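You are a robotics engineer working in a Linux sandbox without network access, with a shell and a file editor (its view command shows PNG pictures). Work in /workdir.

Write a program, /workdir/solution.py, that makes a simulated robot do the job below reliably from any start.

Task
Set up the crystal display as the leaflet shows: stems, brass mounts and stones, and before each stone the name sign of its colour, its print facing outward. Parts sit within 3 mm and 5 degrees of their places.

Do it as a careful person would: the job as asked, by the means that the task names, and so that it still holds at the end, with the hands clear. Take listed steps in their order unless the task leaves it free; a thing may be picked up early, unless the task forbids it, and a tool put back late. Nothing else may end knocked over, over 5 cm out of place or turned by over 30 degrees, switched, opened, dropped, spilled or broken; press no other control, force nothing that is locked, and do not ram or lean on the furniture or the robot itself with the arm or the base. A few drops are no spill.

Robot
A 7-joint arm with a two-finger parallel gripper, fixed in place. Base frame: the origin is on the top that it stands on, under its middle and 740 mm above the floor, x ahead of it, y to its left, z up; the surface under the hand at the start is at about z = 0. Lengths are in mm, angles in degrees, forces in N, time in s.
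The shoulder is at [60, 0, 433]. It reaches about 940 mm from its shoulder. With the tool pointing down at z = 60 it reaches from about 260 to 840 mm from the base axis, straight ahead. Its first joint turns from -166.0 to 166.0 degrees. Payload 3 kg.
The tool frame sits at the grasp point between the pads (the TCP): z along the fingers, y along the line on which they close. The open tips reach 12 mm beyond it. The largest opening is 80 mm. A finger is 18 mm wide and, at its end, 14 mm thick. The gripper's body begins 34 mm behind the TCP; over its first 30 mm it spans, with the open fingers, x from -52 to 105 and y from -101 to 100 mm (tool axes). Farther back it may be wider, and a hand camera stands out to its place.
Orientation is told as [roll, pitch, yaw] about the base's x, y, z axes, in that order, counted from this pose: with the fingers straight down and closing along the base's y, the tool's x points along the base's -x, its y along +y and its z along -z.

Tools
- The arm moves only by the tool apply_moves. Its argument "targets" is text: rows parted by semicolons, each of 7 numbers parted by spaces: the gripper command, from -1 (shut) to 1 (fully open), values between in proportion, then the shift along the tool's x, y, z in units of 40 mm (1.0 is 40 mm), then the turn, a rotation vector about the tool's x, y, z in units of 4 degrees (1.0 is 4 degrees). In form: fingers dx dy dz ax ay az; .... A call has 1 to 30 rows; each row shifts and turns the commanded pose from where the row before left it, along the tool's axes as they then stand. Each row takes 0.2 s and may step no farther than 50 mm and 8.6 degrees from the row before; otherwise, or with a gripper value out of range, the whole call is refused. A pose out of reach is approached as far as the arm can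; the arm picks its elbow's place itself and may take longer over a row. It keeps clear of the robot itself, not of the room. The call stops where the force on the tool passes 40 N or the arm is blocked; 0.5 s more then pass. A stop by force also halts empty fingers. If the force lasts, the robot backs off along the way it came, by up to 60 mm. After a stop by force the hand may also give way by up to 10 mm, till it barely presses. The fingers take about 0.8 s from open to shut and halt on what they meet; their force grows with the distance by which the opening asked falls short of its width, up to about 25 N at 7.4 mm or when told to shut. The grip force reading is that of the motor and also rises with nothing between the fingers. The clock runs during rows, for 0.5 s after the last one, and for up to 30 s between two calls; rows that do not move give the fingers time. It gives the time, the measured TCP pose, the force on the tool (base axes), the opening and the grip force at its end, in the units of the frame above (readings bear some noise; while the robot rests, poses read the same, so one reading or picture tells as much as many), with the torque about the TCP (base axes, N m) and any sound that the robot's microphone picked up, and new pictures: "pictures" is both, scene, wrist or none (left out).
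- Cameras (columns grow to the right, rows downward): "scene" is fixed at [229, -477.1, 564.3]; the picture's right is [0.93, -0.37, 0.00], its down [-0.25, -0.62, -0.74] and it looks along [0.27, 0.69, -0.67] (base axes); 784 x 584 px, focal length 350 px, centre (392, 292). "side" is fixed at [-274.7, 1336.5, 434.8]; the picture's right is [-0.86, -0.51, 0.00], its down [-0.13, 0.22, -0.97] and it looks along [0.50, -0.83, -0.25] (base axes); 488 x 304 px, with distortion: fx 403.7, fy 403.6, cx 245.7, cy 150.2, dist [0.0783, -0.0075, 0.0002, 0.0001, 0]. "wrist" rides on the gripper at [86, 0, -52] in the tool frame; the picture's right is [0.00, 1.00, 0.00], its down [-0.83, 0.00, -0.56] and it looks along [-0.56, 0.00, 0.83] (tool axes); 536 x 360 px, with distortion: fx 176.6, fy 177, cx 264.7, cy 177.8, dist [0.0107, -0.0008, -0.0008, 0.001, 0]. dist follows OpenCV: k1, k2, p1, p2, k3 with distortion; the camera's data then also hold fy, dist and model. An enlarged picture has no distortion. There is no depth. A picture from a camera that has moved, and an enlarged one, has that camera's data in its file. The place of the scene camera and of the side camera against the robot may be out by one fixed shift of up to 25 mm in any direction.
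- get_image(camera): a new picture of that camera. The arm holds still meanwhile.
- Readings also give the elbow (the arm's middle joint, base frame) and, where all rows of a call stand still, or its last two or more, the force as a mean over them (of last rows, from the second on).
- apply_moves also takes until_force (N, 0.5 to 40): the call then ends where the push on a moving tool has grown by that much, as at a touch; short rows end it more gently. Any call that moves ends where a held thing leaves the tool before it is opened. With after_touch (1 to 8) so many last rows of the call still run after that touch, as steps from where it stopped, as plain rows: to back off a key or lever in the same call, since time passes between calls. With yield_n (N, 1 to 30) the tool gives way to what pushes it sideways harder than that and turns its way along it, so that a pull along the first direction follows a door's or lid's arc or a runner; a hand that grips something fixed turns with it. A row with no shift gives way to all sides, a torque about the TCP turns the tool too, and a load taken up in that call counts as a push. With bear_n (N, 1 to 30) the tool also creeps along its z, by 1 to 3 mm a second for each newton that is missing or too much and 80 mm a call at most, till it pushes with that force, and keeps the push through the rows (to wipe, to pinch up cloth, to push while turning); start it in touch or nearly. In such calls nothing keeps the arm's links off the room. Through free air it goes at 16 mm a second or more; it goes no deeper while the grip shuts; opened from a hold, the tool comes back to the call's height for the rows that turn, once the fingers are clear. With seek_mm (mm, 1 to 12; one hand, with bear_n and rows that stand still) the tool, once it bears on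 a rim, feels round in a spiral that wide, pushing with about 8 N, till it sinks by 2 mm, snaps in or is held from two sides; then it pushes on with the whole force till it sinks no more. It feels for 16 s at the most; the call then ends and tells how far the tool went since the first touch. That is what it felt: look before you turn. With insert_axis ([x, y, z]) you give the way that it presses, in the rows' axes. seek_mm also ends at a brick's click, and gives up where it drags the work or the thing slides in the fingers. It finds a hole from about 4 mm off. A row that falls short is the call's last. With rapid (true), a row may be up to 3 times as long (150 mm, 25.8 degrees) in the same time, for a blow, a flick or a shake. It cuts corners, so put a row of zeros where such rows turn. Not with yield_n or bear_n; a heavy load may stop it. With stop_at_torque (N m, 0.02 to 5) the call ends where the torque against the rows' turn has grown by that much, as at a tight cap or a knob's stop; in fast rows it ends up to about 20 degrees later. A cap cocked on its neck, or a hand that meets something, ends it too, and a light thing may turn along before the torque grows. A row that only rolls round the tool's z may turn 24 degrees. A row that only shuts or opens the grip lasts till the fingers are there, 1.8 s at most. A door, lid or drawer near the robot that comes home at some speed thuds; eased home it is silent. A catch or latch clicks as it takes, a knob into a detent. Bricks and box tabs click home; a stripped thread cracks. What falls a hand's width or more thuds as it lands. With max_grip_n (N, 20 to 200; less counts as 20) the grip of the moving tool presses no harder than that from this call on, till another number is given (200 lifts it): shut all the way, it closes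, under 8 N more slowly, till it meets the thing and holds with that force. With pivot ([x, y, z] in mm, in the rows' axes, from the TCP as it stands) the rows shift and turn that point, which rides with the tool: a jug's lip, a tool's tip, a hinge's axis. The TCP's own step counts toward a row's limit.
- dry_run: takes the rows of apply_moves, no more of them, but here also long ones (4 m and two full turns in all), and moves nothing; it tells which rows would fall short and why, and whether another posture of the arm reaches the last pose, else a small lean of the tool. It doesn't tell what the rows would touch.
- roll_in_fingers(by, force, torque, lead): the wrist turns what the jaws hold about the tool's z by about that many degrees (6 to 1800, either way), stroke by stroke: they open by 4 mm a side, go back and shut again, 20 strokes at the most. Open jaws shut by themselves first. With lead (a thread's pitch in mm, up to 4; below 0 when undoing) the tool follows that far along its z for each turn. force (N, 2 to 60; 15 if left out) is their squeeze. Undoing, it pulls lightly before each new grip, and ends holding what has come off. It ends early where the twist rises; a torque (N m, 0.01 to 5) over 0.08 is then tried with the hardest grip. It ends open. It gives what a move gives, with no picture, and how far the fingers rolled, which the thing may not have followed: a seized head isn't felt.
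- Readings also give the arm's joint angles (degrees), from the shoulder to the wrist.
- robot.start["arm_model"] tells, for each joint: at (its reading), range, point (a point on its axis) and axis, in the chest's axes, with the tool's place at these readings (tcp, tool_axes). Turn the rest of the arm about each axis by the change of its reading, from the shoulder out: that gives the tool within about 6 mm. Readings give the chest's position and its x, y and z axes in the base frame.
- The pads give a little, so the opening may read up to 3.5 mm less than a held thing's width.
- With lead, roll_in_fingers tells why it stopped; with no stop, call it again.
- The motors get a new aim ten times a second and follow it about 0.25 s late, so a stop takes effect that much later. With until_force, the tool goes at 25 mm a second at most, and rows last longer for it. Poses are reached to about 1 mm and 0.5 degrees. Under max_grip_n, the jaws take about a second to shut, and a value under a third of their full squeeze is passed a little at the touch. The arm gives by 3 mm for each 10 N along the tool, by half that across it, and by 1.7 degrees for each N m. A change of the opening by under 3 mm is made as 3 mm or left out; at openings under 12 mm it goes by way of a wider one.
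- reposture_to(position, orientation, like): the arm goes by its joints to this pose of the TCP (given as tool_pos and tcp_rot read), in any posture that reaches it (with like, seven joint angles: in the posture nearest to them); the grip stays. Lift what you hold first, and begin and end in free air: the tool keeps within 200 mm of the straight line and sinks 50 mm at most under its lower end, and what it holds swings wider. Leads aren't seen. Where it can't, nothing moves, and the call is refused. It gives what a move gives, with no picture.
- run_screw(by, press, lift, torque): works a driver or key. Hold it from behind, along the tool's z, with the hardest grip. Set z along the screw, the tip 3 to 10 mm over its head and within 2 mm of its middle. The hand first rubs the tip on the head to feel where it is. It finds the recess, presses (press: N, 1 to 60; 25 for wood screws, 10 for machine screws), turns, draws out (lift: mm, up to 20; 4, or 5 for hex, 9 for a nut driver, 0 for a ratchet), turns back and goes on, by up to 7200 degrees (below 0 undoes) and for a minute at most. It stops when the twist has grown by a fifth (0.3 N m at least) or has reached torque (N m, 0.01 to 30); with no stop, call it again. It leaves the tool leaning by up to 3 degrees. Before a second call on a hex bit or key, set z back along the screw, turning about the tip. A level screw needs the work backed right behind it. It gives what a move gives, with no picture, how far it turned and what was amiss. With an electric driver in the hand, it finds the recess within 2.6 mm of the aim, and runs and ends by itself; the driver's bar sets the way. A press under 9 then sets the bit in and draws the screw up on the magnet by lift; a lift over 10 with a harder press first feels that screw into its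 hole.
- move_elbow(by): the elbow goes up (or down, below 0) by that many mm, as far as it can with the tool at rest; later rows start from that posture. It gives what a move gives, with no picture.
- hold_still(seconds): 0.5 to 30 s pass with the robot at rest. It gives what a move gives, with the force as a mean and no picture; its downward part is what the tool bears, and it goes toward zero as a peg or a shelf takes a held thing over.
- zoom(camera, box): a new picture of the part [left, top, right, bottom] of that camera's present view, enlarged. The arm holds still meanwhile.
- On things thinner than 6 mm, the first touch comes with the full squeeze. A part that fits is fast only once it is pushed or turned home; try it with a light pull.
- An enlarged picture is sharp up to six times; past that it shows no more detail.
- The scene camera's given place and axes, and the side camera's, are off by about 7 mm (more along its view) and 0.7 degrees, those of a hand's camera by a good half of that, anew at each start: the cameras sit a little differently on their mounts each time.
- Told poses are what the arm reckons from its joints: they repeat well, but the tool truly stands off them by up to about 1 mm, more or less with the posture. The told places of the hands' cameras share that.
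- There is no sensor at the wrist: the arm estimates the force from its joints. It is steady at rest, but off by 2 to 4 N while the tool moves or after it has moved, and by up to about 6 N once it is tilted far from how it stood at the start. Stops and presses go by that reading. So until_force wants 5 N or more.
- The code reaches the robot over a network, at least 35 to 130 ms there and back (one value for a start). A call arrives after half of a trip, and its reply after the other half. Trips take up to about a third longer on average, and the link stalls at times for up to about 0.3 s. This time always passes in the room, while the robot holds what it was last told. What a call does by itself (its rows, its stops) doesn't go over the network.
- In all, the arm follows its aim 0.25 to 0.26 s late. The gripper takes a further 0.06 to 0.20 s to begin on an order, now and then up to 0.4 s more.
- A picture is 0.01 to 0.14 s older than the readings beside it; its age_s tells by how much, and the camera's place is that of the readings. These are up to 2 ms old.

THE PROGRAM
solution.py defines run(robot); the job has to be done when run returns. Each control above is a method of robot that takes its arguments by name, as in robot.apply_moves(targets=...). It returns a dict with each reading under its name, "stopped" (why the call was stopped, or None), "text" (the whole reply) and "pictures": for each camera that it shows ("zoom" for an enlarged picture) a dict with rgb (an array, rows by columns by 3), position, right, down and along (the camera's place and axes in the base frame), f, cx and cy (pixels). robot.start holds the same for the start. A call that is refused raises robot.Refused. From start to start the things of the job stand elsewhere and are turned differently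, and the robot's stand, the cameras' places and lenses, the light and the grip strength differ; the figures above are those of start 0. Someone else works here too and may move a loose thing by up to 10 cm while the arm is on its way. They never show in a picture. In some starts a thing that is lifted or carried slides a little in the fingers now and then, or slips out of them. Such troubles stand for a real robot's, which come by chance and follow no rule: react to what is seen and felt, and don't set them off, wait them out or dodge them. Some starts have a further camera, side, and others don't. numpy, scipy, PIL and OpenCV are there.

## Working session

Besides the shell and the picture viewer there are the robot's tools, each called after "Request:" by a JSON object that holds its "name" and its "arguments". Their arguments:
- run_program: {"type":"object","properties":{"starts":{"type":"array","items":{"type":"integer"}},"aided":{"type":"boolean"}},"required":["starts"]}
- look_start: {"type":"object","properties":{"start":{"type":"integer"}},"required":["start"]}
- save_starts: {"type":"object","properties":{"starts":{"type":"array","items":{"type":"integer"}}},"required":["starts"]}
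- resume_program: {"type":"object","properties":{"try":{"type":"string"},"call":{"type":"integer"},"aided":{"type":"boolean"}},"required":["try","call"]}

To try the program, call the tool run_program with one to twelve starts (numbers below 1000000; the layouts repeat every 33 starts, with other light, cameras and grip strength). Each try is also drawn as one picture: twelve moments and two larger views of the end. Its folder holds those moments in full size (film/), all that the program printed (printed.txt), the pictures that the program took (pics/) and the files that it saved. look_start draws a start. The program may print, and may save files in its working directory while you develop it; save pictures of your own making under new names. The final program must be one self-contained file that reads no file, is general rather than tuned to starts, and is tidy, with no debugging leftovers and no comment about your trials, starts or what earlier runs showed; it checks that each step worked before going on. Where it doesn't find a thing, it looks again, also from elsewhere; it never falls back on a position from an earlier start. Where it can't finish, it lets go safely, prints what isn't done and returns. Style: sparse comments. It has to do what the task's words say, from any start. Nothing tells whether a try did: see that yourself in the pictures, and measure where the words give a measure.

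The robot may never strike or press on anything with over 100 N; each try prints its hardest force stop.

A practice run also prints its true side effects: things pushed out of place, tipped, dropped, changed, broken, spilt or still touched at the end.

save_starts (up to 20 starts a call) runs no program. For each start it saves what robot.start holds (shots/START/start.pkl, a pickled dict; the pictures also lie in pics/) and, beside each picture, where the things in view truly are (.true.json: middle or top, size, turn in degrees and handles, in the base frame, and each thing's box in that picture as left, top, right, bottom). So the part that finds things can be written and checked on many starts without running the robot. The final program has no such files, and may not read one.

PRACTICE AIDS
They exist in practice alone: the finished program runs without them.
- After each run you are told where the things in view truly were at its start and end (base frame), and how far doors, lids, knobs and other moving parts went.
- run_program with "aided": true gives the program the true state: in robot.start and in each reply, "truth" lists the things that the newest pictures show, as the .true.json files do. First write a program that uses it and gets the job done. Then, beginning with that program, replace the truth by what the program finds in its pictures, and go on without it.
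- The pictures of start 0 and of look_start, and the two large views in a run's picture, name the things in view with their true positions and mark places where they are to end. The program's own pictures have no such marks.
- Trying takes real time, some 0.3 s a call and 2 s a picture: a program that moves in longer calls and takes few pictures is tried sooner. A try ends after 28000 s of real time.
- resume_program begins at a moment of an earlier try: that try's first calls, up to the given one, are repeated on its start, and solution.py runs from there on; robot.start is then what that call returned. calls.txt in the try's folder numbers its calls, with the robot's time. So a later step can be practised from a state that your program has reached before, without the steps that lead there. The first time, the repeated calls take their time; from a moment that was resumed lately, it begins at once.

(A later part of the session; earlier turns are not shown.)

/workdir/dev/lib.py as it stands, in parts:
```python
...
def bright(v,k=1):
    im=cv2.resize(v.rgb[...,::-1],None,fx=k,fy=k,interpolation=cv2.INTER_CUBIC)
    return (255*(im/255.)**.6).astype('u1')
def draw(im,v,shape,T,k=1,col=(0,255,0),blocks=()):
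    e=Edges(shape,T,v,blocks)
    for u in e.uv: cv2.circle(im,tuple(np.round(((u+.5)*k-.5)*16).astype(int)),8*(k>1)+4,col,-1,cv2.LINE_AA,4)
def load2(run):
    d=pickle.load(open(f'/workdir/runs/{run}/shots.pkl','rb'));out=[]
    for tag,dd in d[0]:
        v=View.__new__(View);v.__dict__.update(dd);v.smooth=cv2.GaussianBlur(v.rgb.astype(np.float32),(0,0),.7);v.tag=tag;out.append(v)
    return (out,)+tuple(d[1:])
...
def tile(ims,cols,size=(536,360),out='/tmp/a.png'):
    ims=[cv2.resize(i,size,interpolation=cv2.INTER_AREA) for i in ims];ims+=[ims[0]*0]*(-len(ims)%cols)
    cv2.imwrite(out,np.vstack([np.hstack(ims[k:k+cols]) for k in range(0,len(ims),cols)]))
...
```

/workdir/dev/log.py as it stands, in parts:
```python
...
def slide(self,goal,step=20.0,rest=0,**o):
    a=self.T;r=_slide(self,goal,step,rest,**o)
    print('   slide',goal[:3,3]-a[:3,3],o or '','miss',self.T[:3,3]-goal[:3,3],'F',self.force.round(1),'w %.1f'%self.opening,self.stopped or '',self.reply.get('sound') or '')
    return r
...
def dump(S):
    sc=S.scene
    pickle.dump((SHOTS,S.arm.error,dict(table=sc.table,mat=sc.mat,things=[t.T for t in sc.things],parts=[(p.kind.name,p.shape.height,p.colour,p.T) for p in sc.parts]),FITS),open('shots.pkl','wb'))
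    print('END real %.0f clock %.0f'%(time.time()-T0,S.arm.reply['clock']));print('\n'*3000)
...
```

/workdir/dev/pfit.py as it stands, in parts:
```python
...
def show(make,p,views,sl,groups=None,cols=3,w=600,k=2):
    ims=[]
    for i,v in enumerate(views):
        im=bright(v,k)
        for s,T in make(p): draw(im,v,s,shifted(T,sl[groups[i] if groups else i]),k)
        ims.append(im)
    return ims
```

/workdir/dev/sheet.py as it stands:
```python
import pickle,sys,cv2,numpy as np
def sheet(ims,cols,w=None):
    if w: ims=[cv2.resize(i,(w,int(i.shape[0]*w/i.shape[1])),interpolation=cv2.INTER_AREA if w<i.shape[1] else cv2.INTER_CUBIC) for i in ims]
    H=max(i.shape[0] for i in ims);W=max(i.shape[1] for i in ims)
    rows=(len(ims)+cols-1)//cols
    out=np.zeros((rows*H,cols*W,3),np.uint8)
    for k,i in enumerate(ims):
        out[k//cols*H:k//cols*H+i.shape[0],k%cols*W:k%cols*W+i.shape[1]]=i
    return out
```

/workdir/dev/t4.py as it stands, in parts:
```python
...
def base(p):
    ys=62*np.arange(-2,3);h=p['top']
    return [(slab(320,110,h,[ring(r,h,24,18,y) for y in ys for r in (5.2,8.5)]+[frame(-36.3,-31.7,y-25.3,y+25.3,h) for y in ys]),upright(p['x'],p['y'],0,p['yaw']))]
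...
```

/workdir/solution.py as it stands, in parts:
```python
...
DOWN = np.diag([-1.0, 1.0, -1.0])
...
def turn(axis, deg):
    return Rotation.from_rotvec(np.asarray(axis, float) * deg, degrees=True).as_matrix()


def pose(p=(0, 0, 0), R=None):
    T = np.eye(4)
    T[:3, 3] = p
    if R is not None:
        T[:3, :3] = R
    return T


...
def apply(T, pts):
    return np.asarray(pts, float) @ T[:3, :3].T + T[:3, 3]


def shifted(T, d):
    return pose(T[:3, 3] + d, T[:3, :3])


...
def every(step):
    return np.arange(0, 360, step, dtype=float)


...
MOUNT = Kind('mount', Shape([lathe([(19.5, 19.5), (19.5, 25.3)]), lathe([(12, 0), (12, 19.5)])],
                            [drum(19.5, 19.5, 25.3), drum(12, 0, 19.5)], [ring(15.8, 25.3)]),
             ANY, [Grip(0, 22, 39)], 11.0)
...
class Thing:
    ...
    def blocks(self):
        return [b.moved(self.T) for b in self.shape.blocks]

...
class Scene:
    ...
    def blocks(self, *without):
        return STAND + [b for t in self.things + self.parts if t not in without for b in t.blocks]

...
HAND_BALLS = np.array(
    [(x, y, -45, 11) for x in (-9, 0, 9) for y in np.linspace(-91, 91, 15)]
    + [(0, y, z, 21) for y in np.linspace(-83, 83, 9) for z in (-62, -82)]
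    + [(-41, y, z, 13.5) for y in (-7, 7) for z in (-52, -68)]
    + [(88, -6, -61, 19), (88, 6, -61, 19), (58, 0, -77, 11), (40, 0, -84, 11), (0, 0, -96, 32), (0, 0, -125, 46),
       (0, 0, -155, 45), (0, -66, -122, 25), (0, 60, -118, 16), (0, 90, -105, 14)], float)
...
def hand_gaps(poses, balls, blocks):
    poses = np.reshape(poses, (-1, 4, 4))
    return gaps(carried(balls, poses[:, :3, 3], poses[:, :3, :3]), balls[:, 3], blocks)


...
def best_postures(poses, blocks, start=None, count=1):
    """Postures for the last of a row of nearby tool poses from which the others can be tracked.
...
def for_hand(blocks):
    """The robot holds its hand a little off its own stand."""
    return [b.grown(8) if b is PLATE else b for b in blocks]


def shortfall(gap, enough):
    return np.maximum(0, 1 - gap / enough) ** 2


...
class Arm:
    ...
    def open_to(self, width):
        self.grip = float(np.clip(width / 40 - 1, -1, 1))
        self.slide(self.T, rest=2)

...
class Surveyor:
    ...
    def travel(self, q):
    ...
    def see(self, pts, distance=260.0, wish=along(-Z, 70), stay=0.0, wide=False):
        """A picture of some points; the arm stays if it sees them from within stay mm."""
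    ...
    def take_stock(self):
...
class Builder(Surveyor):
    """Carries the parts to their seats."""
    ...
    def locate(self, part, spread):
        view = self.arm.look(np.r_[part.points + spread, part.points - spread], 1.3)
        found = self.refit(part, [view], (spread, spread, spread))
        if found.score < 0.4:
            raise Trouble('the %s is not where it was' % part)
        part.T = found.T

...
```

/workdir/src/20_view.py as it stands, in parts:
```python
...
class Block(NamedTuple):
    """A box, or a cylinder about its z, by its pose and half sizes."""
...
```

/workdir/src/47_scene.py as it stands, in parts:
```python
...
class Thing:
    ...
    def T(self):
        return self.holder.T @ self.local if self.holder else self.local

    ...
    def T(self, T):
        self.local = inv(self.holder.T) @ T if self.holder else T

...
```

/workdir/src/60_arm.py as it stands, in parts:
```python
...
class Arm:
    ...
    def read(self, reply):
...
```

```bash
cd /workdir/runs && grep -v '^$' 016_start2/printed.txt | awk '/PLAN 120/{f=1} /PLAN 90/{if(f)exit} f' | cut -c1-170; grep -E '^(placed|sunk|pressed)' 016_start2/printed.txt | cut -c1-80 | paste - - - 
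```

```text
PLAN 120 mm stem [207. 366.  10.] (np.float64(1.2), Grip(yaw=0, height=98, width=10, cost=0), 0) t=246
   slide [0. 0. 0.]  miss [ 0.   0.  -0.4] F [-0.1  0.  -0.2] w 23.9  
   fit#52 locate STEMS[120].sha score 0.75 seen 0.79 d [ 0.07  0.28 -0.  ] [0.   0.   0.54]
   slide [  0.66   0.08 -20.4 ] {'until_force': 12} miss [ 0.54 -0.58  0.  ] F [-1.  -0.3  1.7] w 23.9  
   fit#53 locate STEMS[120].sha score 0.75 seen 0.79 d [ 0.28  0.29 -0.  ] [ 0.    0.   -0.01]
   slide [ -0.26   0.87 -42.  ] {'until_force': 12} miss [ 0.16  0.43 -0.3 ] F [-0.8 -0.2  0.8] w 23.9  
   slide [0. 0. 0.]  miss [0. 0. 0.] F [-0.8  0.   1. ] w 9.7  
      truth long brass stem [208. 366. 102.] yaw -43.0 tilt 0
   slide [ 0.  0. 31.]  miss [ 0.7 -0.1  0. ] F [-0.4  1.1 -0.9] w 9.7  
      truth long brass stem [206. 367. 153.] yaw -43.0 tilt 0
   slide [-0.7  0.1 50. ]  miss [-0.9 -0.1  0.4] F [ 0.3  0.6 -1.6] w 9.7  
      truth long brass stem [211. 377. 193.] yaw -43.0 tilt 0
      truth long brass stem [393. 213. 172.] yaw -81.0 tilt 0
   hop True [ 14.  -0. -14.   0.   2.  -0.  -1.] None
      truth long brass stem [444. -22. 153.] yaw -120.0 tilt 0
   fit#54 check_hold STEMS[120].sha score 0.91 seen 0.78 d [-0.13 -0.24  0.22] [ 0.03 -0.12 -0.02]
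   fit#54 check_hold STEMS[120].sha score 0.82 seen 0.78 d [ 0.85  0.   -0.34] [ 0.   -0.73  0.  ]
   fit#54 check_seat BASE score 0.85 seen 0.36 d [ 0.24 -0.04  0.82] [ 0.    0.   -0.23]
      truth long brass stem [444. -23. 114.] yaw -120.0 tilt 0
   slide [  0.29  -0.33 -38.45] {'until_force': 10} miss [ 0.01 -0.37  0.15] F [-0.2  0.6  0.3] w 9.7  
   fit#55 check_hold STEMS[120].sha score 0.87 seen 0.76 d [-0.21 -0.25  0.25] [ 0.14 -0.23 -0.01]
   fit#55 check_hold STEMS[120].sha score 0.79 seen 0.77 d [ 0.79  0.   -0.19] [ 0.   -0.49  0.  ]
   fit#55 check_seat BASE score 0.87 seen 0.31 d [ 0.1   0.09 -0.33] [0.   0.   0.01]
      truth long brass stem [444. -22.  97.] yaw -120.0 tilt 0
   slide [  0.16   0.61 -17.24] {'until_force': 10} miss [-0.76 -0.11  0.34] F [0.  0.1 0.6] w 9.7  
   fit#56 check_hold STEMS[120].sha score 0.84 seen 0.77 d [-0.27  0.12 -0.27] [-0.04  0.01 -0.01]
   fit#56 check_hold STEMS[120].sha score 0.85 seen 0.76 d [-1.63  0.    0.5 ] [0.   0.95 0.  ]
   fit#56 check_seat BASE score 0.88 seen 0.27 d [-0.06 -0.38  0.06] [ 0.    0.   -0.01]
      truth long brass stem [444. -22.  93.] yaw -120.0 tilt 1
   slide [ 0.43 -0.14 -4.04] {'until_force': 10} miss [0.27 0.24 0.04] F [-0.1  1.   0.6] w 9.7  
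      truth long brass stem [445. -22.  74.] yaw -120.0 tilt 1
   slide [ -0.27  -0.24 -25.84] {'until_force': 8} miss [0.77 0.24 5.84] F [-0.2 -0.3  2.5] w 9.7 stopped in row 12: the force on the tool changed by as much as was asked
sunk 18.456103774543994 [ 0.67  0.07 -0.16]
   slide [  0.   0. -10.] {'until_force': 20} miss [ 0.4 -0.3  9.7] F [-0.2 -1.   0.2] w 9.7 stopped in row 5: the force on the tool changed by as much as was asked; the 
pressed 18.753381568773055
   slide [0. 0. 0.]  miss [-1.2  0.3  0.1] F [-0.3 -0.1  0.6] w 17.7  
   slide [ 0.1   0.   42.31]  miss [ 0.1  -0.3   0.09] F [-0.2 -0.4  0.1] w 17.7  
   slide [-0.1   0.3  19.91]  miss [0.1  0.1  0.39] F [-0.3  0.3 -0.1] w 17.7  
   fit#57 put STEMS[120].sha score 0.85 seen 0.81 d [ 0.78  0.   -1.27] [0.1  0.03 0.01]
placed 120 mm stem [ 0.6  -0.46 -1.73]
sunk -0.6202109144721444 [-0.23  0.51  8.22]	pressed 8.0848517118808	placed green sign [-0.26 -0.18  0.31]
sunk -0.6154586417844623 [-0.23 -0.03  8.22]	pressed 7.983545217628576	placed purple sign [ 0.1  -0.06 -1.03]
sunk -0.7184808492887189 [ 0.05 -0.    8.32]	pressed 7.978760807491286	placed yellow sign [0.38 0.44 0.8 ]
sunk 8.341296421949258 [ 0.5  -0.25 -0.74]	pressed 8.638394780643209	placed pink sign [ 0.16 -0.52 -0.87]
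sunk 7.765416237981887 [ 0.14 -0.72 -0.17]	pressed 7.865936572737036	placed blue sign [ 0.17 -0.01  0.09]
sunk 18.456103774543994 [ 0.67  0.07 -0.16]	pressed 18.753381568773055	placed 120 mm stem [ 0.6  -0.46 -1.73]
sunk 18.220900949501175 [ 0.52 -0.46  0.08]	pressed 18.419932260042106	placed 90 mm stem [ 0.36  0.07 -0.68]
sunk 17.956993494541326 [0.13 0.15 0.34]	pressed 18.452422040539094	placed 90 mm stem [-0.17 -0.17 -1.28]
sunk 17.883814367400138 [ 0.79 -0.48  0.42]	pressed 17.98427617849995	placed 60 mm stem [-0.43 -0.02  0.19]
sunk 17.92045246499232 [-0.13 -0.08  0.38]	pressed 18.12054027642574	placed 60 mm stem [-0.04  0.2  -0.14]
sunk 9.906081047671858 [ 0.08 -0.31  1.09]	pressed 10.308651795630293	placed mount [0.11 0.03 0.55]
sunk 10.93757610946411 [0.3  0.72 0.06]	pressed 12.46027443826339	placed mount [0.55 1.3  0.17]
sunk 10.749919479761985 [-0.59 -0.21  0.25]	pressed 10.737417228086198	placed mount [-0.49  0.95 -0.06]
sunk 10.364447432451339 [-0.14  0.76  0.64]	pressed 10.668947314562402	placed mount [0.38 0.53 0.68]
sunk -1.7707238449211857 [ 1.24  0.02 12.77]	pressed 4.414099633900133	placed mount [ 0.31 -0.51  4.07]
sunk 6.01676270026816 [ 0.67 -0.82 -0.52]	pressed 6.11676270026814	placed purple stone [ 0.81 -0.96 -0.49]
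sunk 3.9410925855078354 [ 0.07 -1.12  1.56]	pressed 4.041092585507801	placed yellow stone [ 0.11 -0.93  1.91]
sunk 4.880238636952445 [ 0.8  -0.39  0.62]	pressed 5.077891587919456	placed pink stone [ 1.53 -0.82  0.71]
sunk 5.1099565575400945 [ 0.52 -0.62  0.39]	pressed 5.109125474903813	placed blue stone [0.2  0.32 0.46]
sunk 10.197434198554415 [ 0.93 -0.21 -4.7 ]	pressed 11.29457864070104	placed green stone [ 1.16 -0.54 -5.33]
```

View /workdir/runs/016_start2/film.png

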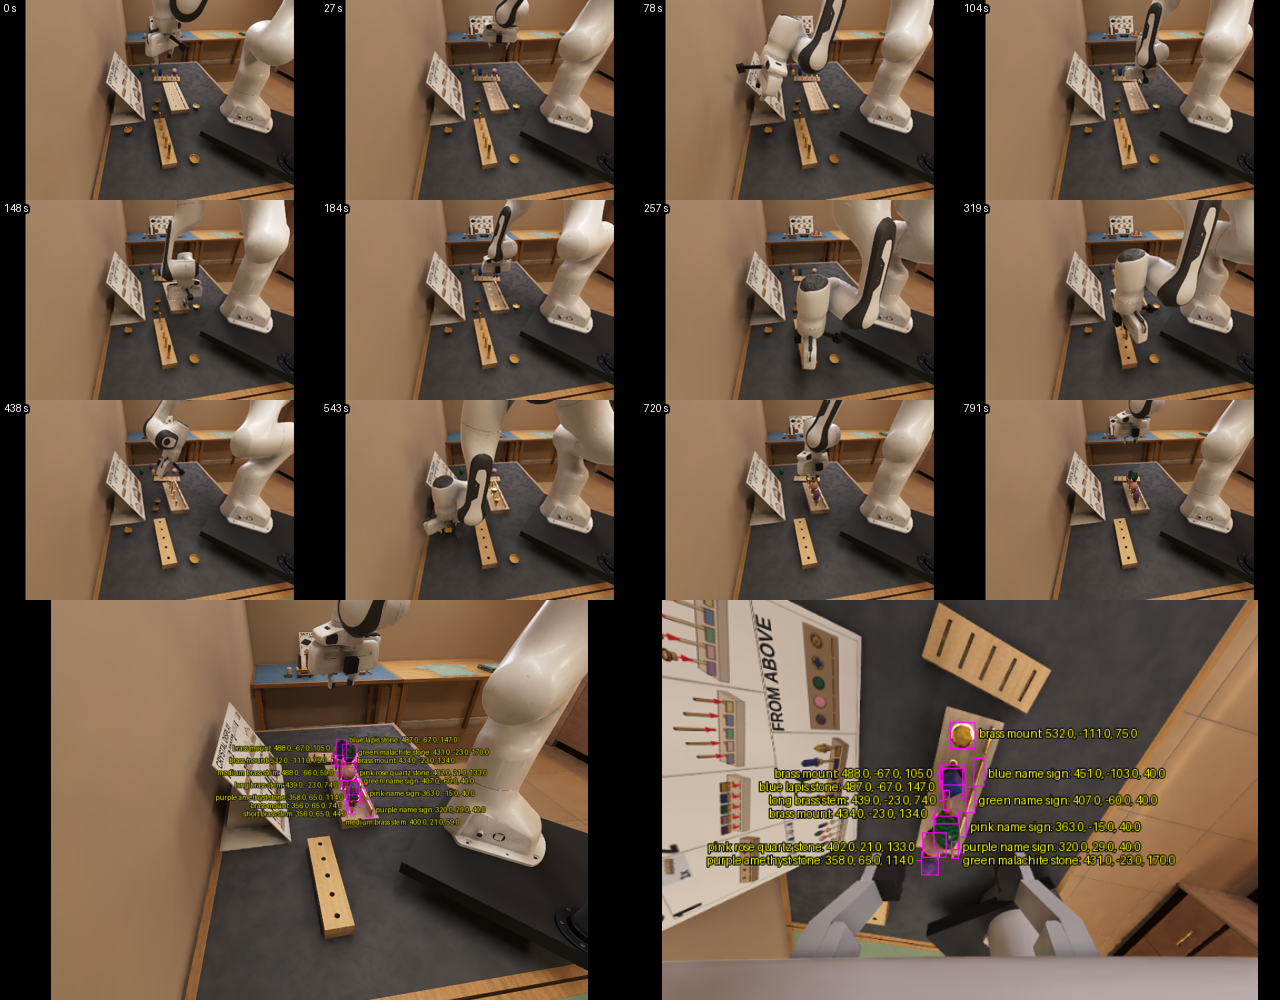

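```bash
cd /workdir/runs && grep -v '^$' 016_start2/printed.txt | awk '/PLAN mount/{n++} n==5' | awk '/PLAN purple/{exit} 1' | cut -c1-190 | tail -42; echo; grep -v '^$' 016_start2/printed.txt | awk '/PLAN green stone/{f=1} f' | cut -c1-190 | tail -32
```

```text
   fit#108 check_seat BASE score 0.90 seen 0.31 d [-0.38  0.69  0.37] [0.   0.   0.04]
   fit#108 check_seat STEMS[120].sha score 0.67 seen 0.83 d [-0.44  0.41 -0.  ] [-0.22 -0.4  -0.  ]
      truth brass mount [441. -21. 166.] yaw 67.0 tilt 0
   slide [ -2.06   1.93 -19.28] {'until_force': 10} miss [-0.04  0.37 -0.32] F [-1.3  0.1  1.5] w 38.4  
   fit#109 check_hold MOUNT.shape score 0.73 seen 0.91 d [-0.13 -0.01  0.12] [ 0.06 -0.04 -0.08]
   fit#109 check_hold MOUNT.shape score 0.74 seen 0.91 d [-0.32 -0.    0.24] [ 0.   -0.13  0.  ]
   fit#109 check_seat BASE score 0.89 seen 0.30 d [-0.19  0.07 -0.13] [0. 0. 0.]
   fit#109 check_seat STEMS[120].sha score 0.69 seen 0.82 d [ 0.    0.12 -0.  ] [0.1  0.02 0.  ]
      truth brass mount [441. -22. 150.] yaw 68.0 tilt 1
   slide [  0.13  -0.39 -16.71] {'until_force': 10} miss [-0.33 -0.01  0.41] F [-1.7  1.3  0.2] w 38.4  
   fit#110 check_hold MOUNT.shape score 0.76 seen 0.91 d [-0.1   0.1   0.01] [ 0.13 -0.05 -0.17]
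   fit#110 check_hold MOUNT.shape score 0.75 seen 0.91 d [-0.3   0.    0.14] [ 0.   -0.14  0.  ]
   fit#110 check_seat BASE score 0.85 seen 0.28 d [ 0.09 -0.2  -0.04] [0.   0.   0.06]
   fit#110 check_seat STEMS[120].sha score 0.66 seen 0.69 d [-1.27  0.02 -0.02] [ 0.19 -1.15  0.  ]
      truth brass mount [440. -22. 146.] yaw 67.0 tilt 2
   slide [-2.44 -0.31 -4.  ] {'until_force': 10} miss [ 0.74 -0.09  0.5 ] F [-0.7  0.9  0.8] w 38.4  
   slide [ -0.25   0.11 -18.99] {'until_force': 8} miss [ 0.65 -0.61 18.79] F [-0.9  0.7  1.9] w 38.4 stopped in row 3: the force on the tool changed by as much as was asked; the commanded p
sunk -1.7707238449211857 [ 1.24  0.02 12.77]
      truth brass mount [443. -23. 146.] yaw 67.0 tilt 4
   slide [0. 0. 0.] {'bear_n': 10, 'seek_mm': 3, 'insert_axis': [0.1460830285624116, -0.008632920131160718, 0.9892346645038488]} miss [ 2.  -0.4 -0.3] F [-1.2  1.7  8.7] w 38.4  
sought -1.4158716823428605 [ 3.32  0.71 12.42] clock: 615.7
tool_pos: [443.5, -22.7, 155.5]
tcp_rot: [0.6, -8.0, 178.9]
ft_force: [-1.2, 1.7, 8.7]
mean force: [-0.39, 0.41, 7.98]
ft_torque: [-0.08, -0.2, 0.15]
gripper_width: 38.4
grasp_force: 28.9
joint angles: [-3.6, 12.6, 0.1, 152.8, -2.6, 22.7, -179.9]
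elbow: [209.1, -9.1, 724.1]
joints allow a turn about the tool's z of: [350.0, -30.0]
the tool went since the first touch: [1.6, -1.0, -0.2]
      truth brass mount [446. -24. 142.] yaw 71.0 tilt 20
   slide [  0.   0. -10.] {'until_force': 20} miss [ 1.2 -1.   4.2] F [-2.3  1.5 19.1] w 38.4  
pressed 4.414099633900133
      truth long brass stem [442. -23.  74.] yaw -120.0 tilt 2
      truth brass mount [434. -23. 141.] yaw 71.0 tilt 28
   slide [0. 0. 0.]  miss [0. 0. 0.] F [-1.6  1.5  0.3] w 47.4  
   slide [ 4.45  0.12 25.75]  miss [-1.95  0.38 -6.95] F [-1.   0.7 -0.4] w 47.4  
   slide [ 1.95 -0.38 26.95]  miss [-0.65  0.08 -0.25] F [-0.8  0.5  0.3] w 47.4  
   fit#111 put MOUNT.shape score 0.20 seen 1.00 d [ 0.07 -0.73 -2.51] [ 0.6  -0.01  0.19]
placed mount [ 0.31 -0.51  4.07]

   fit#138 check_hold STONES["green" score 0.62 seen 0.76 d [-0.15 -0.24  0.41] [-0.03 -0.47 -0.03]
   fit#138 check_hold STONES["green" score 0.71 seen 0.79 d [ 2.24  0.   -0.47] [ 0.   -4.91  0.  ]
   fit#138 check_seat BASE score 0.77 seen 0.24 d [-0.49  0.13  0.4 ] [ 0.    0.   -0.15]
   fit#138 check_seat MOUNT.shape score 0.21 seen 0.91 d [-3.37 -3.23 -0.09] [0. 0. 0.]
      truth green malachite stone [437. -26. 204.] yaw 81.0 tilt 1
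   slide [ -6.69  -2.86 -18.53] {'until_force': 10} miss [ 0.19 -0.04 -0.07] F [-0.6  0.3 -0.4] w 38.6  
   fit#139 check_hold STONES["green" score 0.68 seen 0.76 d [-0.16 -0.04 -0.27] [-0.03 -0.31  0.01]
   fit#139 check_hold STONES["green" score 0.76 seen 0.78 d [ 2.21 -0.   -0.91] [ 0.   -4.51 -0.  ]
   fit#139 check_seat BASE score 0.82 seen 0.27 d [0.37 0.15 0.05] [0.   0.   0.06]
   fit#139 check_seat MOUNT.shape score 0.29 seen 0.68 d [-4.11  0.77 -0.11] [0. 0. 0.]
      truth brass mount [435. -23. 134.] yaw 76.0 tilt 5
      truth green malachite stone [434. -24. 187.] yaw 81.0 tilt 0
   slide [ -4.16   1.   -17.22] {'until_force': 10} miss [ 0.46  0.1  -0.18] F [ 0.3 -0.4 -0.6] w 38.6  
   fit#140 check_hold STONES["green" score 0.63 seen 0.76 d [0.38 0.24 0.12] [ 0.04 -0.14  0.04]
   fit#140 check_hold STONES["green" score 0.55 seen 0.76 d [-0.95  0.    0.45] [-0.    2.27  0.  ]
   fit#140 check_seat BASE score 0.80 seen 0.26 d [-0.4   0.09 -0.15] [ 0.    0.   -0.04]
   fit#140 check_seat MOUNT.shape score 0.62 seen 0.58 d [-2.84  1.05 -0.07] [0. 0. 0.]
      truth green malachite stone [431. -24. 184.] yaw 81.0 tilt 1
   slide [-3.29  0.8  -3.5 ] {'until_force': 10} miss [-0.01 -0.7   0.5 ] F [0.6 1.  0.4] w 38.6  
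      truth green malachite stone [431. -23. 171.] yaw 82.0 tilt 1
   slide [  0.01   0.7  -13.5 ] {'until_force': 8} miss [0.79 0.6  1.3 ] F [0.5 1.4 3.9] w 38.6  
sunk 10.197434198554415 [ 0.93 -0.21 -4.7 ]
      truth green malachite stone [434. -23. 170.] yaw 81.0 tilt 5
   slide [  0.   0. -10.] {'until_force': 20} miss [ 3.2 -0.5  8.9] F [-1.1  1.6  0.9] w 38.6 stopped in row 5: the force on the tool changed by as much as was asked; the commanded pose now 
pressed 11.29457864070104
   slide [0. 0. 0.]  miss [ 0.   0.1 -0.1] F [-1.   1.6  1.1] w 47.6  
   slide [ 8.28 -0.2  47.93]  miss [-0.48 -0.1  -0.43] F [-1.6 -0.3  0.4] w 47.6  
   slide [ 0.48  0.1  20.43]  miss [-0.28  0.    0.37] F [-1.2  0.6  0.2] w 47.6  
   fit#141 put STONES["green" score 0.81 seen 0.86 d [0.33 0.53 0.45] [-0.18 -1.77  0.12]
placed green stone [ 1.16 -0.54 -5.33]
BASE [431.51 -35.13   0.25] 44.976558775906405
END real 732 clock 791
```

```bash
cd /workdir/runs && grep -v '^$' 016_start10/printed.txt | grep -B14 -A26 'SLID' | cut -c1-150; for s in 7 10 11; do echo; echo == $s; grep -v '^$' 016_start$s/printed.txt | grep -B7 -A3 'TROUBLE' | cut -c1-150; done
```

```text
   fit#62 locate STEMS[90].shap score 0.60 seen 0.73 d [ 0.05 -0.05 -0.  ] [0.   0.   0.01]
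   slide [ -9.62 -10.39 -39.4 ] {'until_force': 12} miss [ 0.32 -0.11 -0.4 ] F [ 3.2  0.6 -2.7] w 23.9  
   slide [0. 0. 0.]  miss [0.  0.1 0.2] F [ 3.2  0.5 -2.4] w 9.9  
   slide [ 0.  0. 31.]  miss [-0.2 -0.3  0.8] F [ 2.4 -0.2  0.8] w 8.7  
      truth medium brass stem [284. 254. 106.] yaw -50.0 tilt 0
   slide [ 0.2  0.3 49.2]  miss [ 0.5 -0.1  0.1] F [ 2.1 -1.4 -3. ] w 8.5  
      truth medium brass stem [330.  92. 107.] yaw -21.0 tilt 0
   fit#63 check_hold STEMS[90].shap score 0.35 seen 0.70 d [-0.22 -0.12  0.46] [ 0.12 -0.45  0.27]
   fit#63 check_hold STEMS[90].shap score 0.45 seen 0.68 d [-3.87  0.    3.81] [-0.   -1.61  0.  ]
   fit#63 check_seat BASE score 0.85 seen 0.37 d [ 0.58 -0.58  0.44] [0.   0.   0.06]
      truth medium brass stem [330.  92.  68.] yaw -21.0 tilt 0
   slide [  0.27   0.01 -39.64] {'until_force': 10} miss [-0.17  0.29 -0.26] F [ 2.1 -0.5 -0.9] w 8.5  
   fit#64 check_hold STEMS[90].shap score 0.26 seen 0.69 d [-0.17  0.02  0.07] [-0.02 -0.09 -0.05]
   fit#64 check_hold STEMS[90].shap score 0.47 seen 0.67 d [-5.54 -0.   11.9 ] [-0.   3.7  0. ]
SLID 0.2643794115378063 0.4707855560782321
   fit#64 check_seat BASE score 0.84 seen 0.32 d [-0.33  0.23 -0.34] [0.   0.   0.03]
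      truth medium brass stem [329.  91.  63.] yaw -21.0 tilt 2
   slide [-0.99 -3.43 -4.12] {'until_force': 10} miss [-0.81  0.43 -0.68] F [ 2.7  0.4 -0.7] w 8.5  
   fit#65 check_hold STEMS[90].shap score 0.49 seen 0.69 d [-0.32 -0.44 -0.08] [ 0.14 -0.29  0.35]
   fit#65 check_hold STEMS[90].shap score 0.47 seen 0.65 d [-6.59 -0.    7.72] [ 0.   -1.11 -0.  ]
   fit#65 check_seat BASE score 0.81 seen 0.28 d [ 0.06  0.1  -0.23] [ 0.    0.   -0.02]
      truth medium brass stem [329.  90.  60.] yaw -22.0 tilt 2
   slide [ 0.6  -0.39 -3.02] {'until_force': 10} miss [ 0.5  -0.41  0.22] F [ 3.3  0.  -0.6] w 8.5  
   slide [ -0.5    0.41 -26.02] {'until_force': 8} miss [ 0.8  -0.21 24.42] F [1.3 1.7 1.5] w 8.5 stopped in row 3: the force on the tool changed by a
sunk -0.1412593973666496 [ 0.81 -0.42 18.44]
   slide [0. 0. 0.] {'bear_n': 10, 'seek_mm': 3, 'insert_axis': [-0.2823414568428765, -0.010045728841081208, 0.9592613747461607]} miss [ 2.1 -1.4 -1.4
sought 1.2452472604479148 [ 1.58 -2.81 17.05] clock: 363.5
tool_pos: [331.4, 86.7, 109.9]
tcp_rot: [0.6, 16.2, 74.8]
ft_force: [1.1, 1.5, 6.7]
mean force: [1.81, 0.4, 6.59]
ft_torque: [0.17, 0.38, -0.14]
gripper_width: 8.7
grasp_force: 36.1
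joint angles: [23.2, 16.0, -7.7, 162.5, -47.9, 15.5, -11.4]
elbow: [216.9, 54.9, 714.1]
joints allow a turn about the tool's z of: [210.0, -210.0]
the tool went since the first touch: [1.8, -1.8, -1.4]
che
   slide [  0.   0. -10.] {'until_force': 20} miss [-0.3 -0.3  9.4] F [ 2.4  0.6 -1.3] w 9.0 stopped in row 5: the force on the tool changed by as muc
pressed 1.852343129866572

== 7
   fit#105 put MOUNT.shape score 0.55 seen 1.00 d [ 0.29  0.09 -0.41] [-0.09  1.01 -0.18]
placed mount [-0.03  0.09 -0.5 ]
PLAN mount [436. 206.  -0.] (np.float64(1.2), Grip(yaw=0, height=22, width=39, cost=0.0), 0) t=541
   slide [0. 0. 0.]  miss [ 0.  -0.1  0.2] F [-0.9 -2.3 -3. ] w 53.0  
   fit#106 locate MOUNT.shape score 0.62 seen 1.00 d [-0.57  0.59 -0.  ] [0.   0.   0.87]
   slide [ -0.66   0.13 -60.2 ] {'until_force': 12} miss [ 0.26 -0.33  0.4 ] F [ 0.4 -2.4 -0.6] w 53.0  
   fit#107 locate MOUNT.shape score 0.39 seen 1.00 d [-0.44  0.26  0.  ] [0.   0.   0.06]
TROUBLE the mount is not where it was t=550 [435.7 206.6  45.7]
   slide [ 0.  0. 50.] {'until_force': 15} miss [-0.4 -0.3 -0.6] F [-0.2 -2.  -3.7] w 53.0  
   wide#110
   wide#111
PLAN mount [456. 279.  -0.] (np.float64(1.2), Grip(yaw=0, height=22, width=39, cost=0.0), 0) t=558
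   slide [0. 0. 0.]  miss [ 0.  -0.1  0. ] F [-0.4 -3.2 -1.6] w 53.0  
   fit#112 locate MOUNT.shape score 0.59 seen 1.00 d [-0.43  0.4  -0.  ] [ 0.    0.   -0.17]
   slide [ -0.85   1.05 -60.  ] {'until_force': 12} miss [-0.55  0.55 -0.5 ] F [ 0.  -3.2 -0.8] w 53.0  
   fit#113 locate MOUNT.shape score 0.40 seen 1.00 d [-0.4  -0.12  0.  ] [0.   0.   0.08]
TROUBLE the mount is not where it was t=565 [454.8 280.   44.8]
   slide [ 0.  0. 50.] {'until_force': 15} miss [0.3 0.3 0.6] F [-0.3 -1.1 -1.8] w 53.0  
   wide#116
   wide#117

== 10
placed mount [ -0.24   0.04 -16.85]
PLAN mount [206. 195.  -0.] None t=580
PLAN mount [145. 536.  -0.] (np.float64(1.5), Grip(yaw=0, height=22, width=39, cost=0.0), 0) t=580
   slide [0. 0. 0.]  miss [ 0.2 -0.1 -0.2] F [ 1.5  1.3 -2.5] w 52.6  
   fit#103 locate MOUNT.shape score 0.59 seen 1.00 d [0.46 0.28 0.  ] [ 0.    0.   -0.01]
   slide [ -0.5    0.43 -59.8 ] {'until_force': 12} miss [-0.3  -0.03  0.1 ] F [ 1.1  0.4 -1.5] w 52.6  
   fit#104 locate MOUNT.shape score 0.39 seen 1.00 d [ 0.14 -0.47  0.  ] [0.  0.  0.1]
TROUBLE the mount is not where it was t=590 [144.8 536.2  45.4]
   slide [ 0.  0. 50.] {'until_force': 15} miss [-0.7  0.4  0. ] F [ 1.8  0.2 -1. ] w 52.6  
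   wide#107
   wide#108

== 11
   fit#100 put MOUNT.shape score 0.37 seen 1.00 d [-1.59  0.59 -2.83] [-0.25  0.05 -0.04]
placed mount [-0.68  1.42  3.72]
PLAN mount [ 89. 415.  -0.] (np.float64(1.5), Grip(yaw=0, height=22, width=39, cost=0.0), 0) t=560
   slide [0. 0. 0.]  miss [ 0.1  0.1 -0.2] F [ 0.8 -0.6 -1.4] w 53.0  
   fit#101 locate MOUNT.shape score 0.70 seen 1.00 d [ 1.06 -0.23 -0.  ] [0.  0.  0.2]
   slide [  1.64  -0.38 -60.3 ] {'until_force': 12} miss [ 0.56 -0.12 -0.5 ] F [-0.3  0.1  0. ] w 53.0  
   fit#102 locate MOUNT.shape score 0.39 seen 1.00 d [-0.05 -0.36  0.  ] [0.  0.  0.2]
TROUBLE the mount is not where it was t=569 [ 91.  415.1  44.8]
   slide [ 0.  0. 50.] {'until_force': 15} miss [ 0.2 -0.3 -0.5] F [ 1.3  0.2 -1.9] w 53.0  
   wide#105
   wide#106
```

```bash
cd /workdir/dev && cat > show.py <<'E'
from lib import *
# show.py run n [n..] : pictures with the fits made on them
V,err,sc,F=load2(sys.argv[1]);ims=[];k=1
for n in map(int,sys.argv[2:]):
    v=V[n];im=bright(v,k)
    last={}
    for f in F:
        if f[0]==n: last.setdefault((f[1],f[2]),f)
    for f in last.values():
        v.T=f[9];v.eye=v.T[:3,3]
        if f[2]!='?': draw(im,v,eval(f[2]),f[4],k,(0,255,0),[Block(*b) for b in f[8]])
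    cv2.putText(im,str(n),(5,20),0,.7,(255,255,255));ims.append(im)
tile(ims,min(3,len(ims)) if len(ims)!=4 else 2,(536,360) if len(ims)>4 else (804,540))
E
python show.py 016_start7 106 107 101 102 103 105; python - <<'E'
import re,glob
for f in sorted(glob.glob('/workdir/runs/016_*/printed.txt')):
    t=open(f).read()
    for blk in t.split('PLAN ')[1:]:
        L=re.findall(r'check_hold (\S+).* score (\S+) seen \S+ d \[(.*?)\] \[(.*?)\]',blk)
        w=re.findall(r' w (\S+)',blk.split('sunk')[0])
        if L:
            s=[float(l[1]) for l in L[::2]];wd=[float(l[1]) for l in L[1::2]]
            ws=[float(x) for x in w[3:]]
            if min(s)<0.55 or max(b-a for a,b in zip(s,wd))>0.08 or max(ws)-min(ws)>0.35: print(f[18:29],blk[:16],s,wd,ws[0],ws[-1],L[0][2],L[1][2],L[1][3])
E
```

```text
start10/pri purple sign [ 57 [0.7, 0.69, 0.69] [0.67, 0.56, 0.62] 3.6 4.1 -0.21 -0.09 -0.18 -8.03 -0.    3.   -0.   -1.13 -0.  
start10/pri 90 mm stem [282. [0.35, 0.26, 0.49] [0.45, 0.47, 0.47] 9.9 8.5 -0.22 -0.12  0.46 -3.87  0.    3.81 -0.   -1.61  0.  
start10/pri 60 mm stem [211. [0.59, 0.58, 0.67] [0.56, 0.55, 0.66] 9.1 9.7 -0.51 -0.26 -0.54 -3.32 -0.    0.88 -0.   3.2  0. 
start10/pri mount [301. 399. [0.54, 0.53, 0.52] [0.55, 0.53, 0.48] 38.6 38.6 -0.23 -0.01  0.44 -1.29 -0.    1.08  0.    0.29 -0.  
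start11/pri 60 mm stem [265. [0.77, 0.78, 0.78] [0.66, 0.49, 0.76] 9.3 9.9 -0.04 -0.64  0.48 -4.88  0.    3.09  0.    5.57 -0.  
start12/pri mount [437. 110. [0.63, 0.62, 0.54] [0.63, 0.6, 0.55] 38.6 38.6 -0.34 -0.01 -0.17 -0.56 -0.   -0.03 -0.   -0.21 -0.  
start2/prin 60 mm stem [280. [0.84, 0.78, 0.78] [0.63, 0.78, 0.69] 9.2 9.9 -0.24 -0.4   0.07  2.37  0.   -1.6  -0.   -3.16 -0.  
start2/prin mount [483.  82. [0.62, 0.58, 0.53] [0.61, 0.56, 0.53] 38.9 38.9 -0.2  -0.23  0.5  0.15 0.   0.19 -0.    0.61  0.  
start2/prin green stone [ 85 [0.62, 0.68, 0.63] [0.71, 0.76, 0.55] 38.6 38.6 -0.15 -0.24  0.41  2.24  0.   -0.47  0.   -4.91  0.  
start3/prin purple sign [ 60 [0.76, 0.75, 0.75] [0.65, 0.7, 0.76] 3.5 4.1 -0.15 -0.35 -0.53 -2.62  0.    0.47  0.   -0.79  0.  
start3/prin 60 mm stem [276. [0.78, 0.75, 0.82] [0.76, 0.72, 0.83] 9.0 9.9 -0.15 -0.14 -0.35 -0.71  0.   -0.09 -0.    0.48 -0.  
start3/prin mount [423. 178. [0.6, 0.6, 0.53] [0.6, 0.5, 0.47] 38.3 38.3 0.49 0.06 0.31  0.79 -0.    0.17 -0.    0.33  0.  
start7/prin purple sign [ 33 [0.75, 0.74, 0.71] [0.55, 0.43, 0.75] 3.6 4.0 -0.08 -0.48 -0.21 -7.97  0.    3.83 -0.   -4.12  0.  
start7/prin blue sign [ 359. [0.73, 0.72, 0.66] [0.71, 0.71, 0.75] 4.0 4.0 0.16 0.08 0.14  1.23  0.   -0.45 -0.    0.93  0.  
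start7/prin 90 mm stem [716. [0.6, 0.54, 0.62] [0.6, 0.46, 0.62] 10.0 10.0 -0.34 -0.53  0.36 -14.09  -0.     1.58  -0.   -12.81  -0.  
start7/prin 60 mm stem [788. [0.79, 0.83, 0.89] [0.73, 0.68, 0.52] 9.0 9.6 -0.37 -0.24  0.37 -0.95 -0.    0.62  0.   -1.32 -0.  
start7/prin mount [813.  -1. [0.57, 0.57, 0.53] [0.57, 0.58, 0.53] 38.0 38.0 -0.88 -0.17  0.49 -0.92 -0.    0.55 -0.    0.41  0.  
```

View /tmp/a.png

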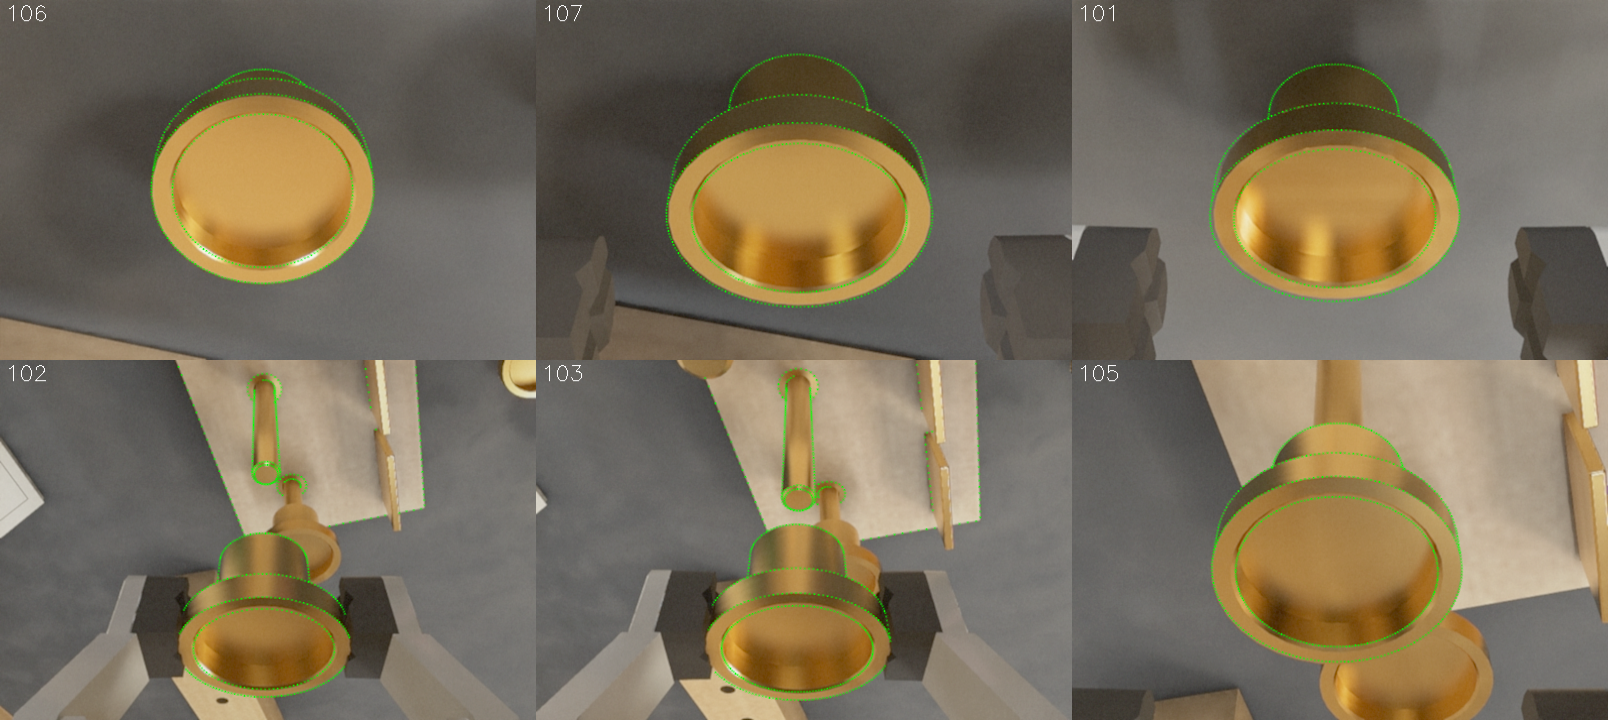

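```bash
cd /workdir
cat > dev/e10.py <<'E'

def run(robot):
    S=Builder(robot)
    try:
        design=S.take_stock();sc=S.scene;arm=S.arm
        arm.open_to(0)
        def goto(p,yaws=every(30)):
            best=None
            for yaw in yaws:
                T=pose(p,turn(Z,yaw)@DOWN)
                g=hand_gaps(shifted(T,3*Z),HAND_BALLS,for_hand(sc.blocks())+sc.room)[0]
                for c,tr in best_postures([T,shifted(T,90*Z)],sc.blocks()+sc.room,arm.q):
                    c+=5*shortfall(g,20)
                    if not best or c<best[0]: best=c,T,tr[-1]
            S.travel(best[2]);return best[1]
        def touch(name,p):
            T=goto(p+12*Z);arm.slide(shifted(T,5*Z));arm.slide(shifted(T,4*Z))
            arm.slide(shifted(T,-7*Z),step=0.5,until_force=6);z=arm.T[2,3]-12;f=arm.force[2]
            arm.slide(shifted(arm.T,-2*Z),step=1);print('TOUCH',name,'model %.1f'%p[2],'stop %.2f (%.1f N) pressed %.2f (%.1f N)'%(z,f,arm.T[2,3]-12,arm.force[2]))
            arm.slide(shifted(arm.T,60*Z))
        b=sc.base.T
        touch('mat',apply(b,(-100,0,0)));touch('base',apply(b,(-10,30,30)));touch('base',apply(b,(40,-90,30)));touch('mat',apply(b,(-100,-100,0)))
        r=sc.sign_rack.T;touch('signtop',apply(r,(-80,0,42)));touch('signrack',apply(r,(-97,0,18))) 
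        for p in sc.parts:
            if p.kind.name=='stem' and p.shape.height!=90: touch(str(p),apply(p.T,(0,0,p.shape.height)))
        touch('stemrack',apply(sc.stem_rack.T,(22,25,35)))
        m=[p for p in sc.parts if p.kind is MOUNT][0];S.see(m.points,200);S.locate(m,4);touch('mount rim',apply(m.T,(0,17,25.3)))
        for p,yaw in ((apply(b,(0,0,120)),0),(apply(b,(0,120,90)),90),(apply(b,(0,-120,150)),210)):
            T=goto(p,[yaw,yaw+180])
            for mode in ('steps','settle','steps','settle'):
                arm.slide(shifted(T,[1,-1,22]));arm.slide(shifted(T,5*Z),step=8);out=[arm.T[:2,3]-T[:2,3]]
                if mode=='steps':
                    for h in (4,3,2,1): arm.slide(shifted(T,h*Z));out.append(arm.T[:2,3]-T[:2,3])
                else:
                    for h in (1.5,1.5,1.5,1.5): arm.slide(shifted(T,h*Z));out.append(arm.T[:2,3]-T[:2,3])
                arm.slide(shifted(T,-.5*Z),step=1);out.append(arm.T[:2,3]-T[:2,3]);arm.slide(shifted(arm.T,-2*Z),step=1);out.append(arm.T[:2,3]-T[:2,3])
                print('SERVO',mode,' '.join('(%.1f %.1f)'%tuple(o) for o in out))
    except Exception: print(traceback.format_exc())
    dump(S)
E
cat src/*.py dev/log.py dev/e10.py > solution.py
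```

```text
(no output)
```

Request:
{"name": "run_program", "arguments": {"starts": [3,11]}}

```text
start 3: the program ran to its end; ended at 336 s after 249 calls; force stops 3, the hardest at 54 N; side effects: none; picture: runs/017_start3/film.png
truly, at the start (base frame, mm): short brass stem middle [316.0, 254.0, 42.0], turned -39.0 degrees; brass mount middle [424.0, 178.0, 13.0], turned 111.0 degrees; purple amethyst stone middle [717.0, -298.0, 33.0], turned 53.0 degrees; purple name sign middle [608.0, -132.0, 28.0], turned -48.0 degrees; medium brass stem middle [238.0, 317.0, 57.0], turned -39.0 degrees; brass mount middle [484.0, 113.0, 13.0], turned 138.0 degrees; pink rose quartz stone middle [323.0, -227.0, 22.0], turned -112.0 degrees; pink name sign middle [667.0, -78.0, 28.0], turned -48.0 degrees; long brass stem middle [199.0, 348.0, 72.0], turned -39.0 degrees; brass mount middle [352.0, 339.0, 13.0], turned 65.0 degrees; green malachite stone middle [528.0, 23.0, 29.0], turned 141.0 degrees; green name sign middle [549.0, -186.0, 28.0], turned -48.0 degrees; medium brass stem middle [355.0, 222.0, 57.0], turned -39.0 degrees; brass mount middle [223.0, 211.0, 13.0], turned -23.0 degrees; blue lapis stone middle [476.0, -257.0, 35.0], turned 34.0 degrees; blue name sign middle [637.0, -105.0, 28.0], turned -48.0 degrees
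truly, at the end (base frame, mm): short brass stem middle [316.0, 254.0, 42.0], turned -39.0 degrees; brass mount middle [424.0, 178.0, 13.0], turned 111.0 degrees; purple amethyst stone middle [717.0, -298.0, 33.0], turned 53.0 degrees; purple name sign middle [608.0, -132.0, 28.0], turned -47.0 degrees; medium brass stem middle [238.0, 317.0, 57.0], turned -39.0 degrees; brass mount middle [484.0, 113.0, 13.0], turned 138.0 degrees; pink rose quartz stone middle [323.0, -227.0, 22.0], turned -112.0 degrees; pink name sign middle [667.0, -78.0, 28.0], turned -47.0 degrees; long brass stem middle [199.0, 348.0, 72.0], turned -39.0 degrees; brass mount middle [352.0, 339.0, 13.0], turned 65.0 degrees; green malachite stone middle [528.0, 23.0, 29.0], turned 141.0 degrees; green name sign middle [551.0, -183.0, 27.0], turned -47.0 degrees; medium brass stem middle [355.0, 222.0, 57.0], turned -39.0 degrees; brass mount middle [223.0, 211.0, 13.0], turned -23.0 degrees; blue lapis stone middle [476.0, -257.0, 35.0], turned 34.0 degrees; blue name sign middle [637.0, -105.0, 28.0], turned -47.0 degrees

start 11: the program ran to its end; ended at 314 s after 242 calls; force stops 2, the hardest at 62 N; side effects: none; picture: runs/017_start11/film.png
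truly, at the start (base frame, mm): short brass stem middle [301.0, 279.0, 42.0], turned -45.0 degrees; brass mount middle [391.0, 363.0, 13.0], turned 148.0 degrees; purple amethyst stone middle [784.0, -132.0, 33.0], turned -37.0 degrees; purple name sign middle [604.0, -150.0, 28.0], turned -43.0 degrees; medium brass stem middle [230.0, 350.0, 57.0], turned -45.0 degrees; brass mount middle [424.0, 176.0, 13.0], turned -80.0 degrees; pink rose quartz stone middle [729.0, -193.0, 22.0], turned -56.0 degrees; pink name sign middle [658.0, -92.0, 28.0], turned -43.0 degrees; long brass stem middle [194.0, 385.0, 72.0], turned -45.0 degrees; brass mount middle [53.0, 294.0, 13.0], turned 170.0 degrees; green malachite stone middle [863.0, -197.0, 29.0], turned -178.0 degrees; green name sign middle [549.0, -209.0, 28.0], turned -43.0 degrees; medium brass stem middle [336.0, 244.0, 57.0], turned -45.0 degrees; brass mount middle [90.0, 416.0, 13.0], turned -62.0 degrees; blue lapis stone middle [437.0, -275.0, 35.0], turned -95.0 degrees; blue name sign middle [631.0, -121.0, 28.0], turned -43.0 degrees
truly, at the end (base frame, mm): short brass stem middle [301.0, 279.0, 42.0], turned -45.0 degrees; brass mount middle [391.0, 363.0, 13.0], turned 148.0 degrees; purple amethyst stone middle [784.0, -132.0, 33.0], turned -37.0 degrees; purple name sign middle [604.0, -150.0, 28.0], turned -43.0 degrees; medium brass stem middle [230.0, 350.0, 57.0], turned -45.0 degrees; brass mount middle [424.0, 176.0, 13.0], turned -80.0 degrees; pink rose quartz stone middle [729.0, -193.0, 22.0], turned -56.0 degrees; pink name sign middle [658.0, -92.0, 28.0], turned -43.0 degrees; long brass stem middle [195.0, 385.0, 72.0], turned -45.0 degrees; brass mount middle [53.0, 294.0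, 13.0], turned 170.0 degrees; green malachite stone middle [863.0, -197.0, 29.0], turned -178.0 degrees; green name sign middle [547.0, -209.0, 28.0], turned -43.0 degrees; medium brass stem middle [336.0, 244.0, 57.0], turned -45.0 degrees; brass mount middle [90.0, 416.0, 13.0], turned -62.0 degrees; blue lapis stone middle [437.0, -275.0, 35.0], turned -95.0 degrees; blue name sign middle [631.0, -121.0, 28.0], turned -43.0 degrees
```

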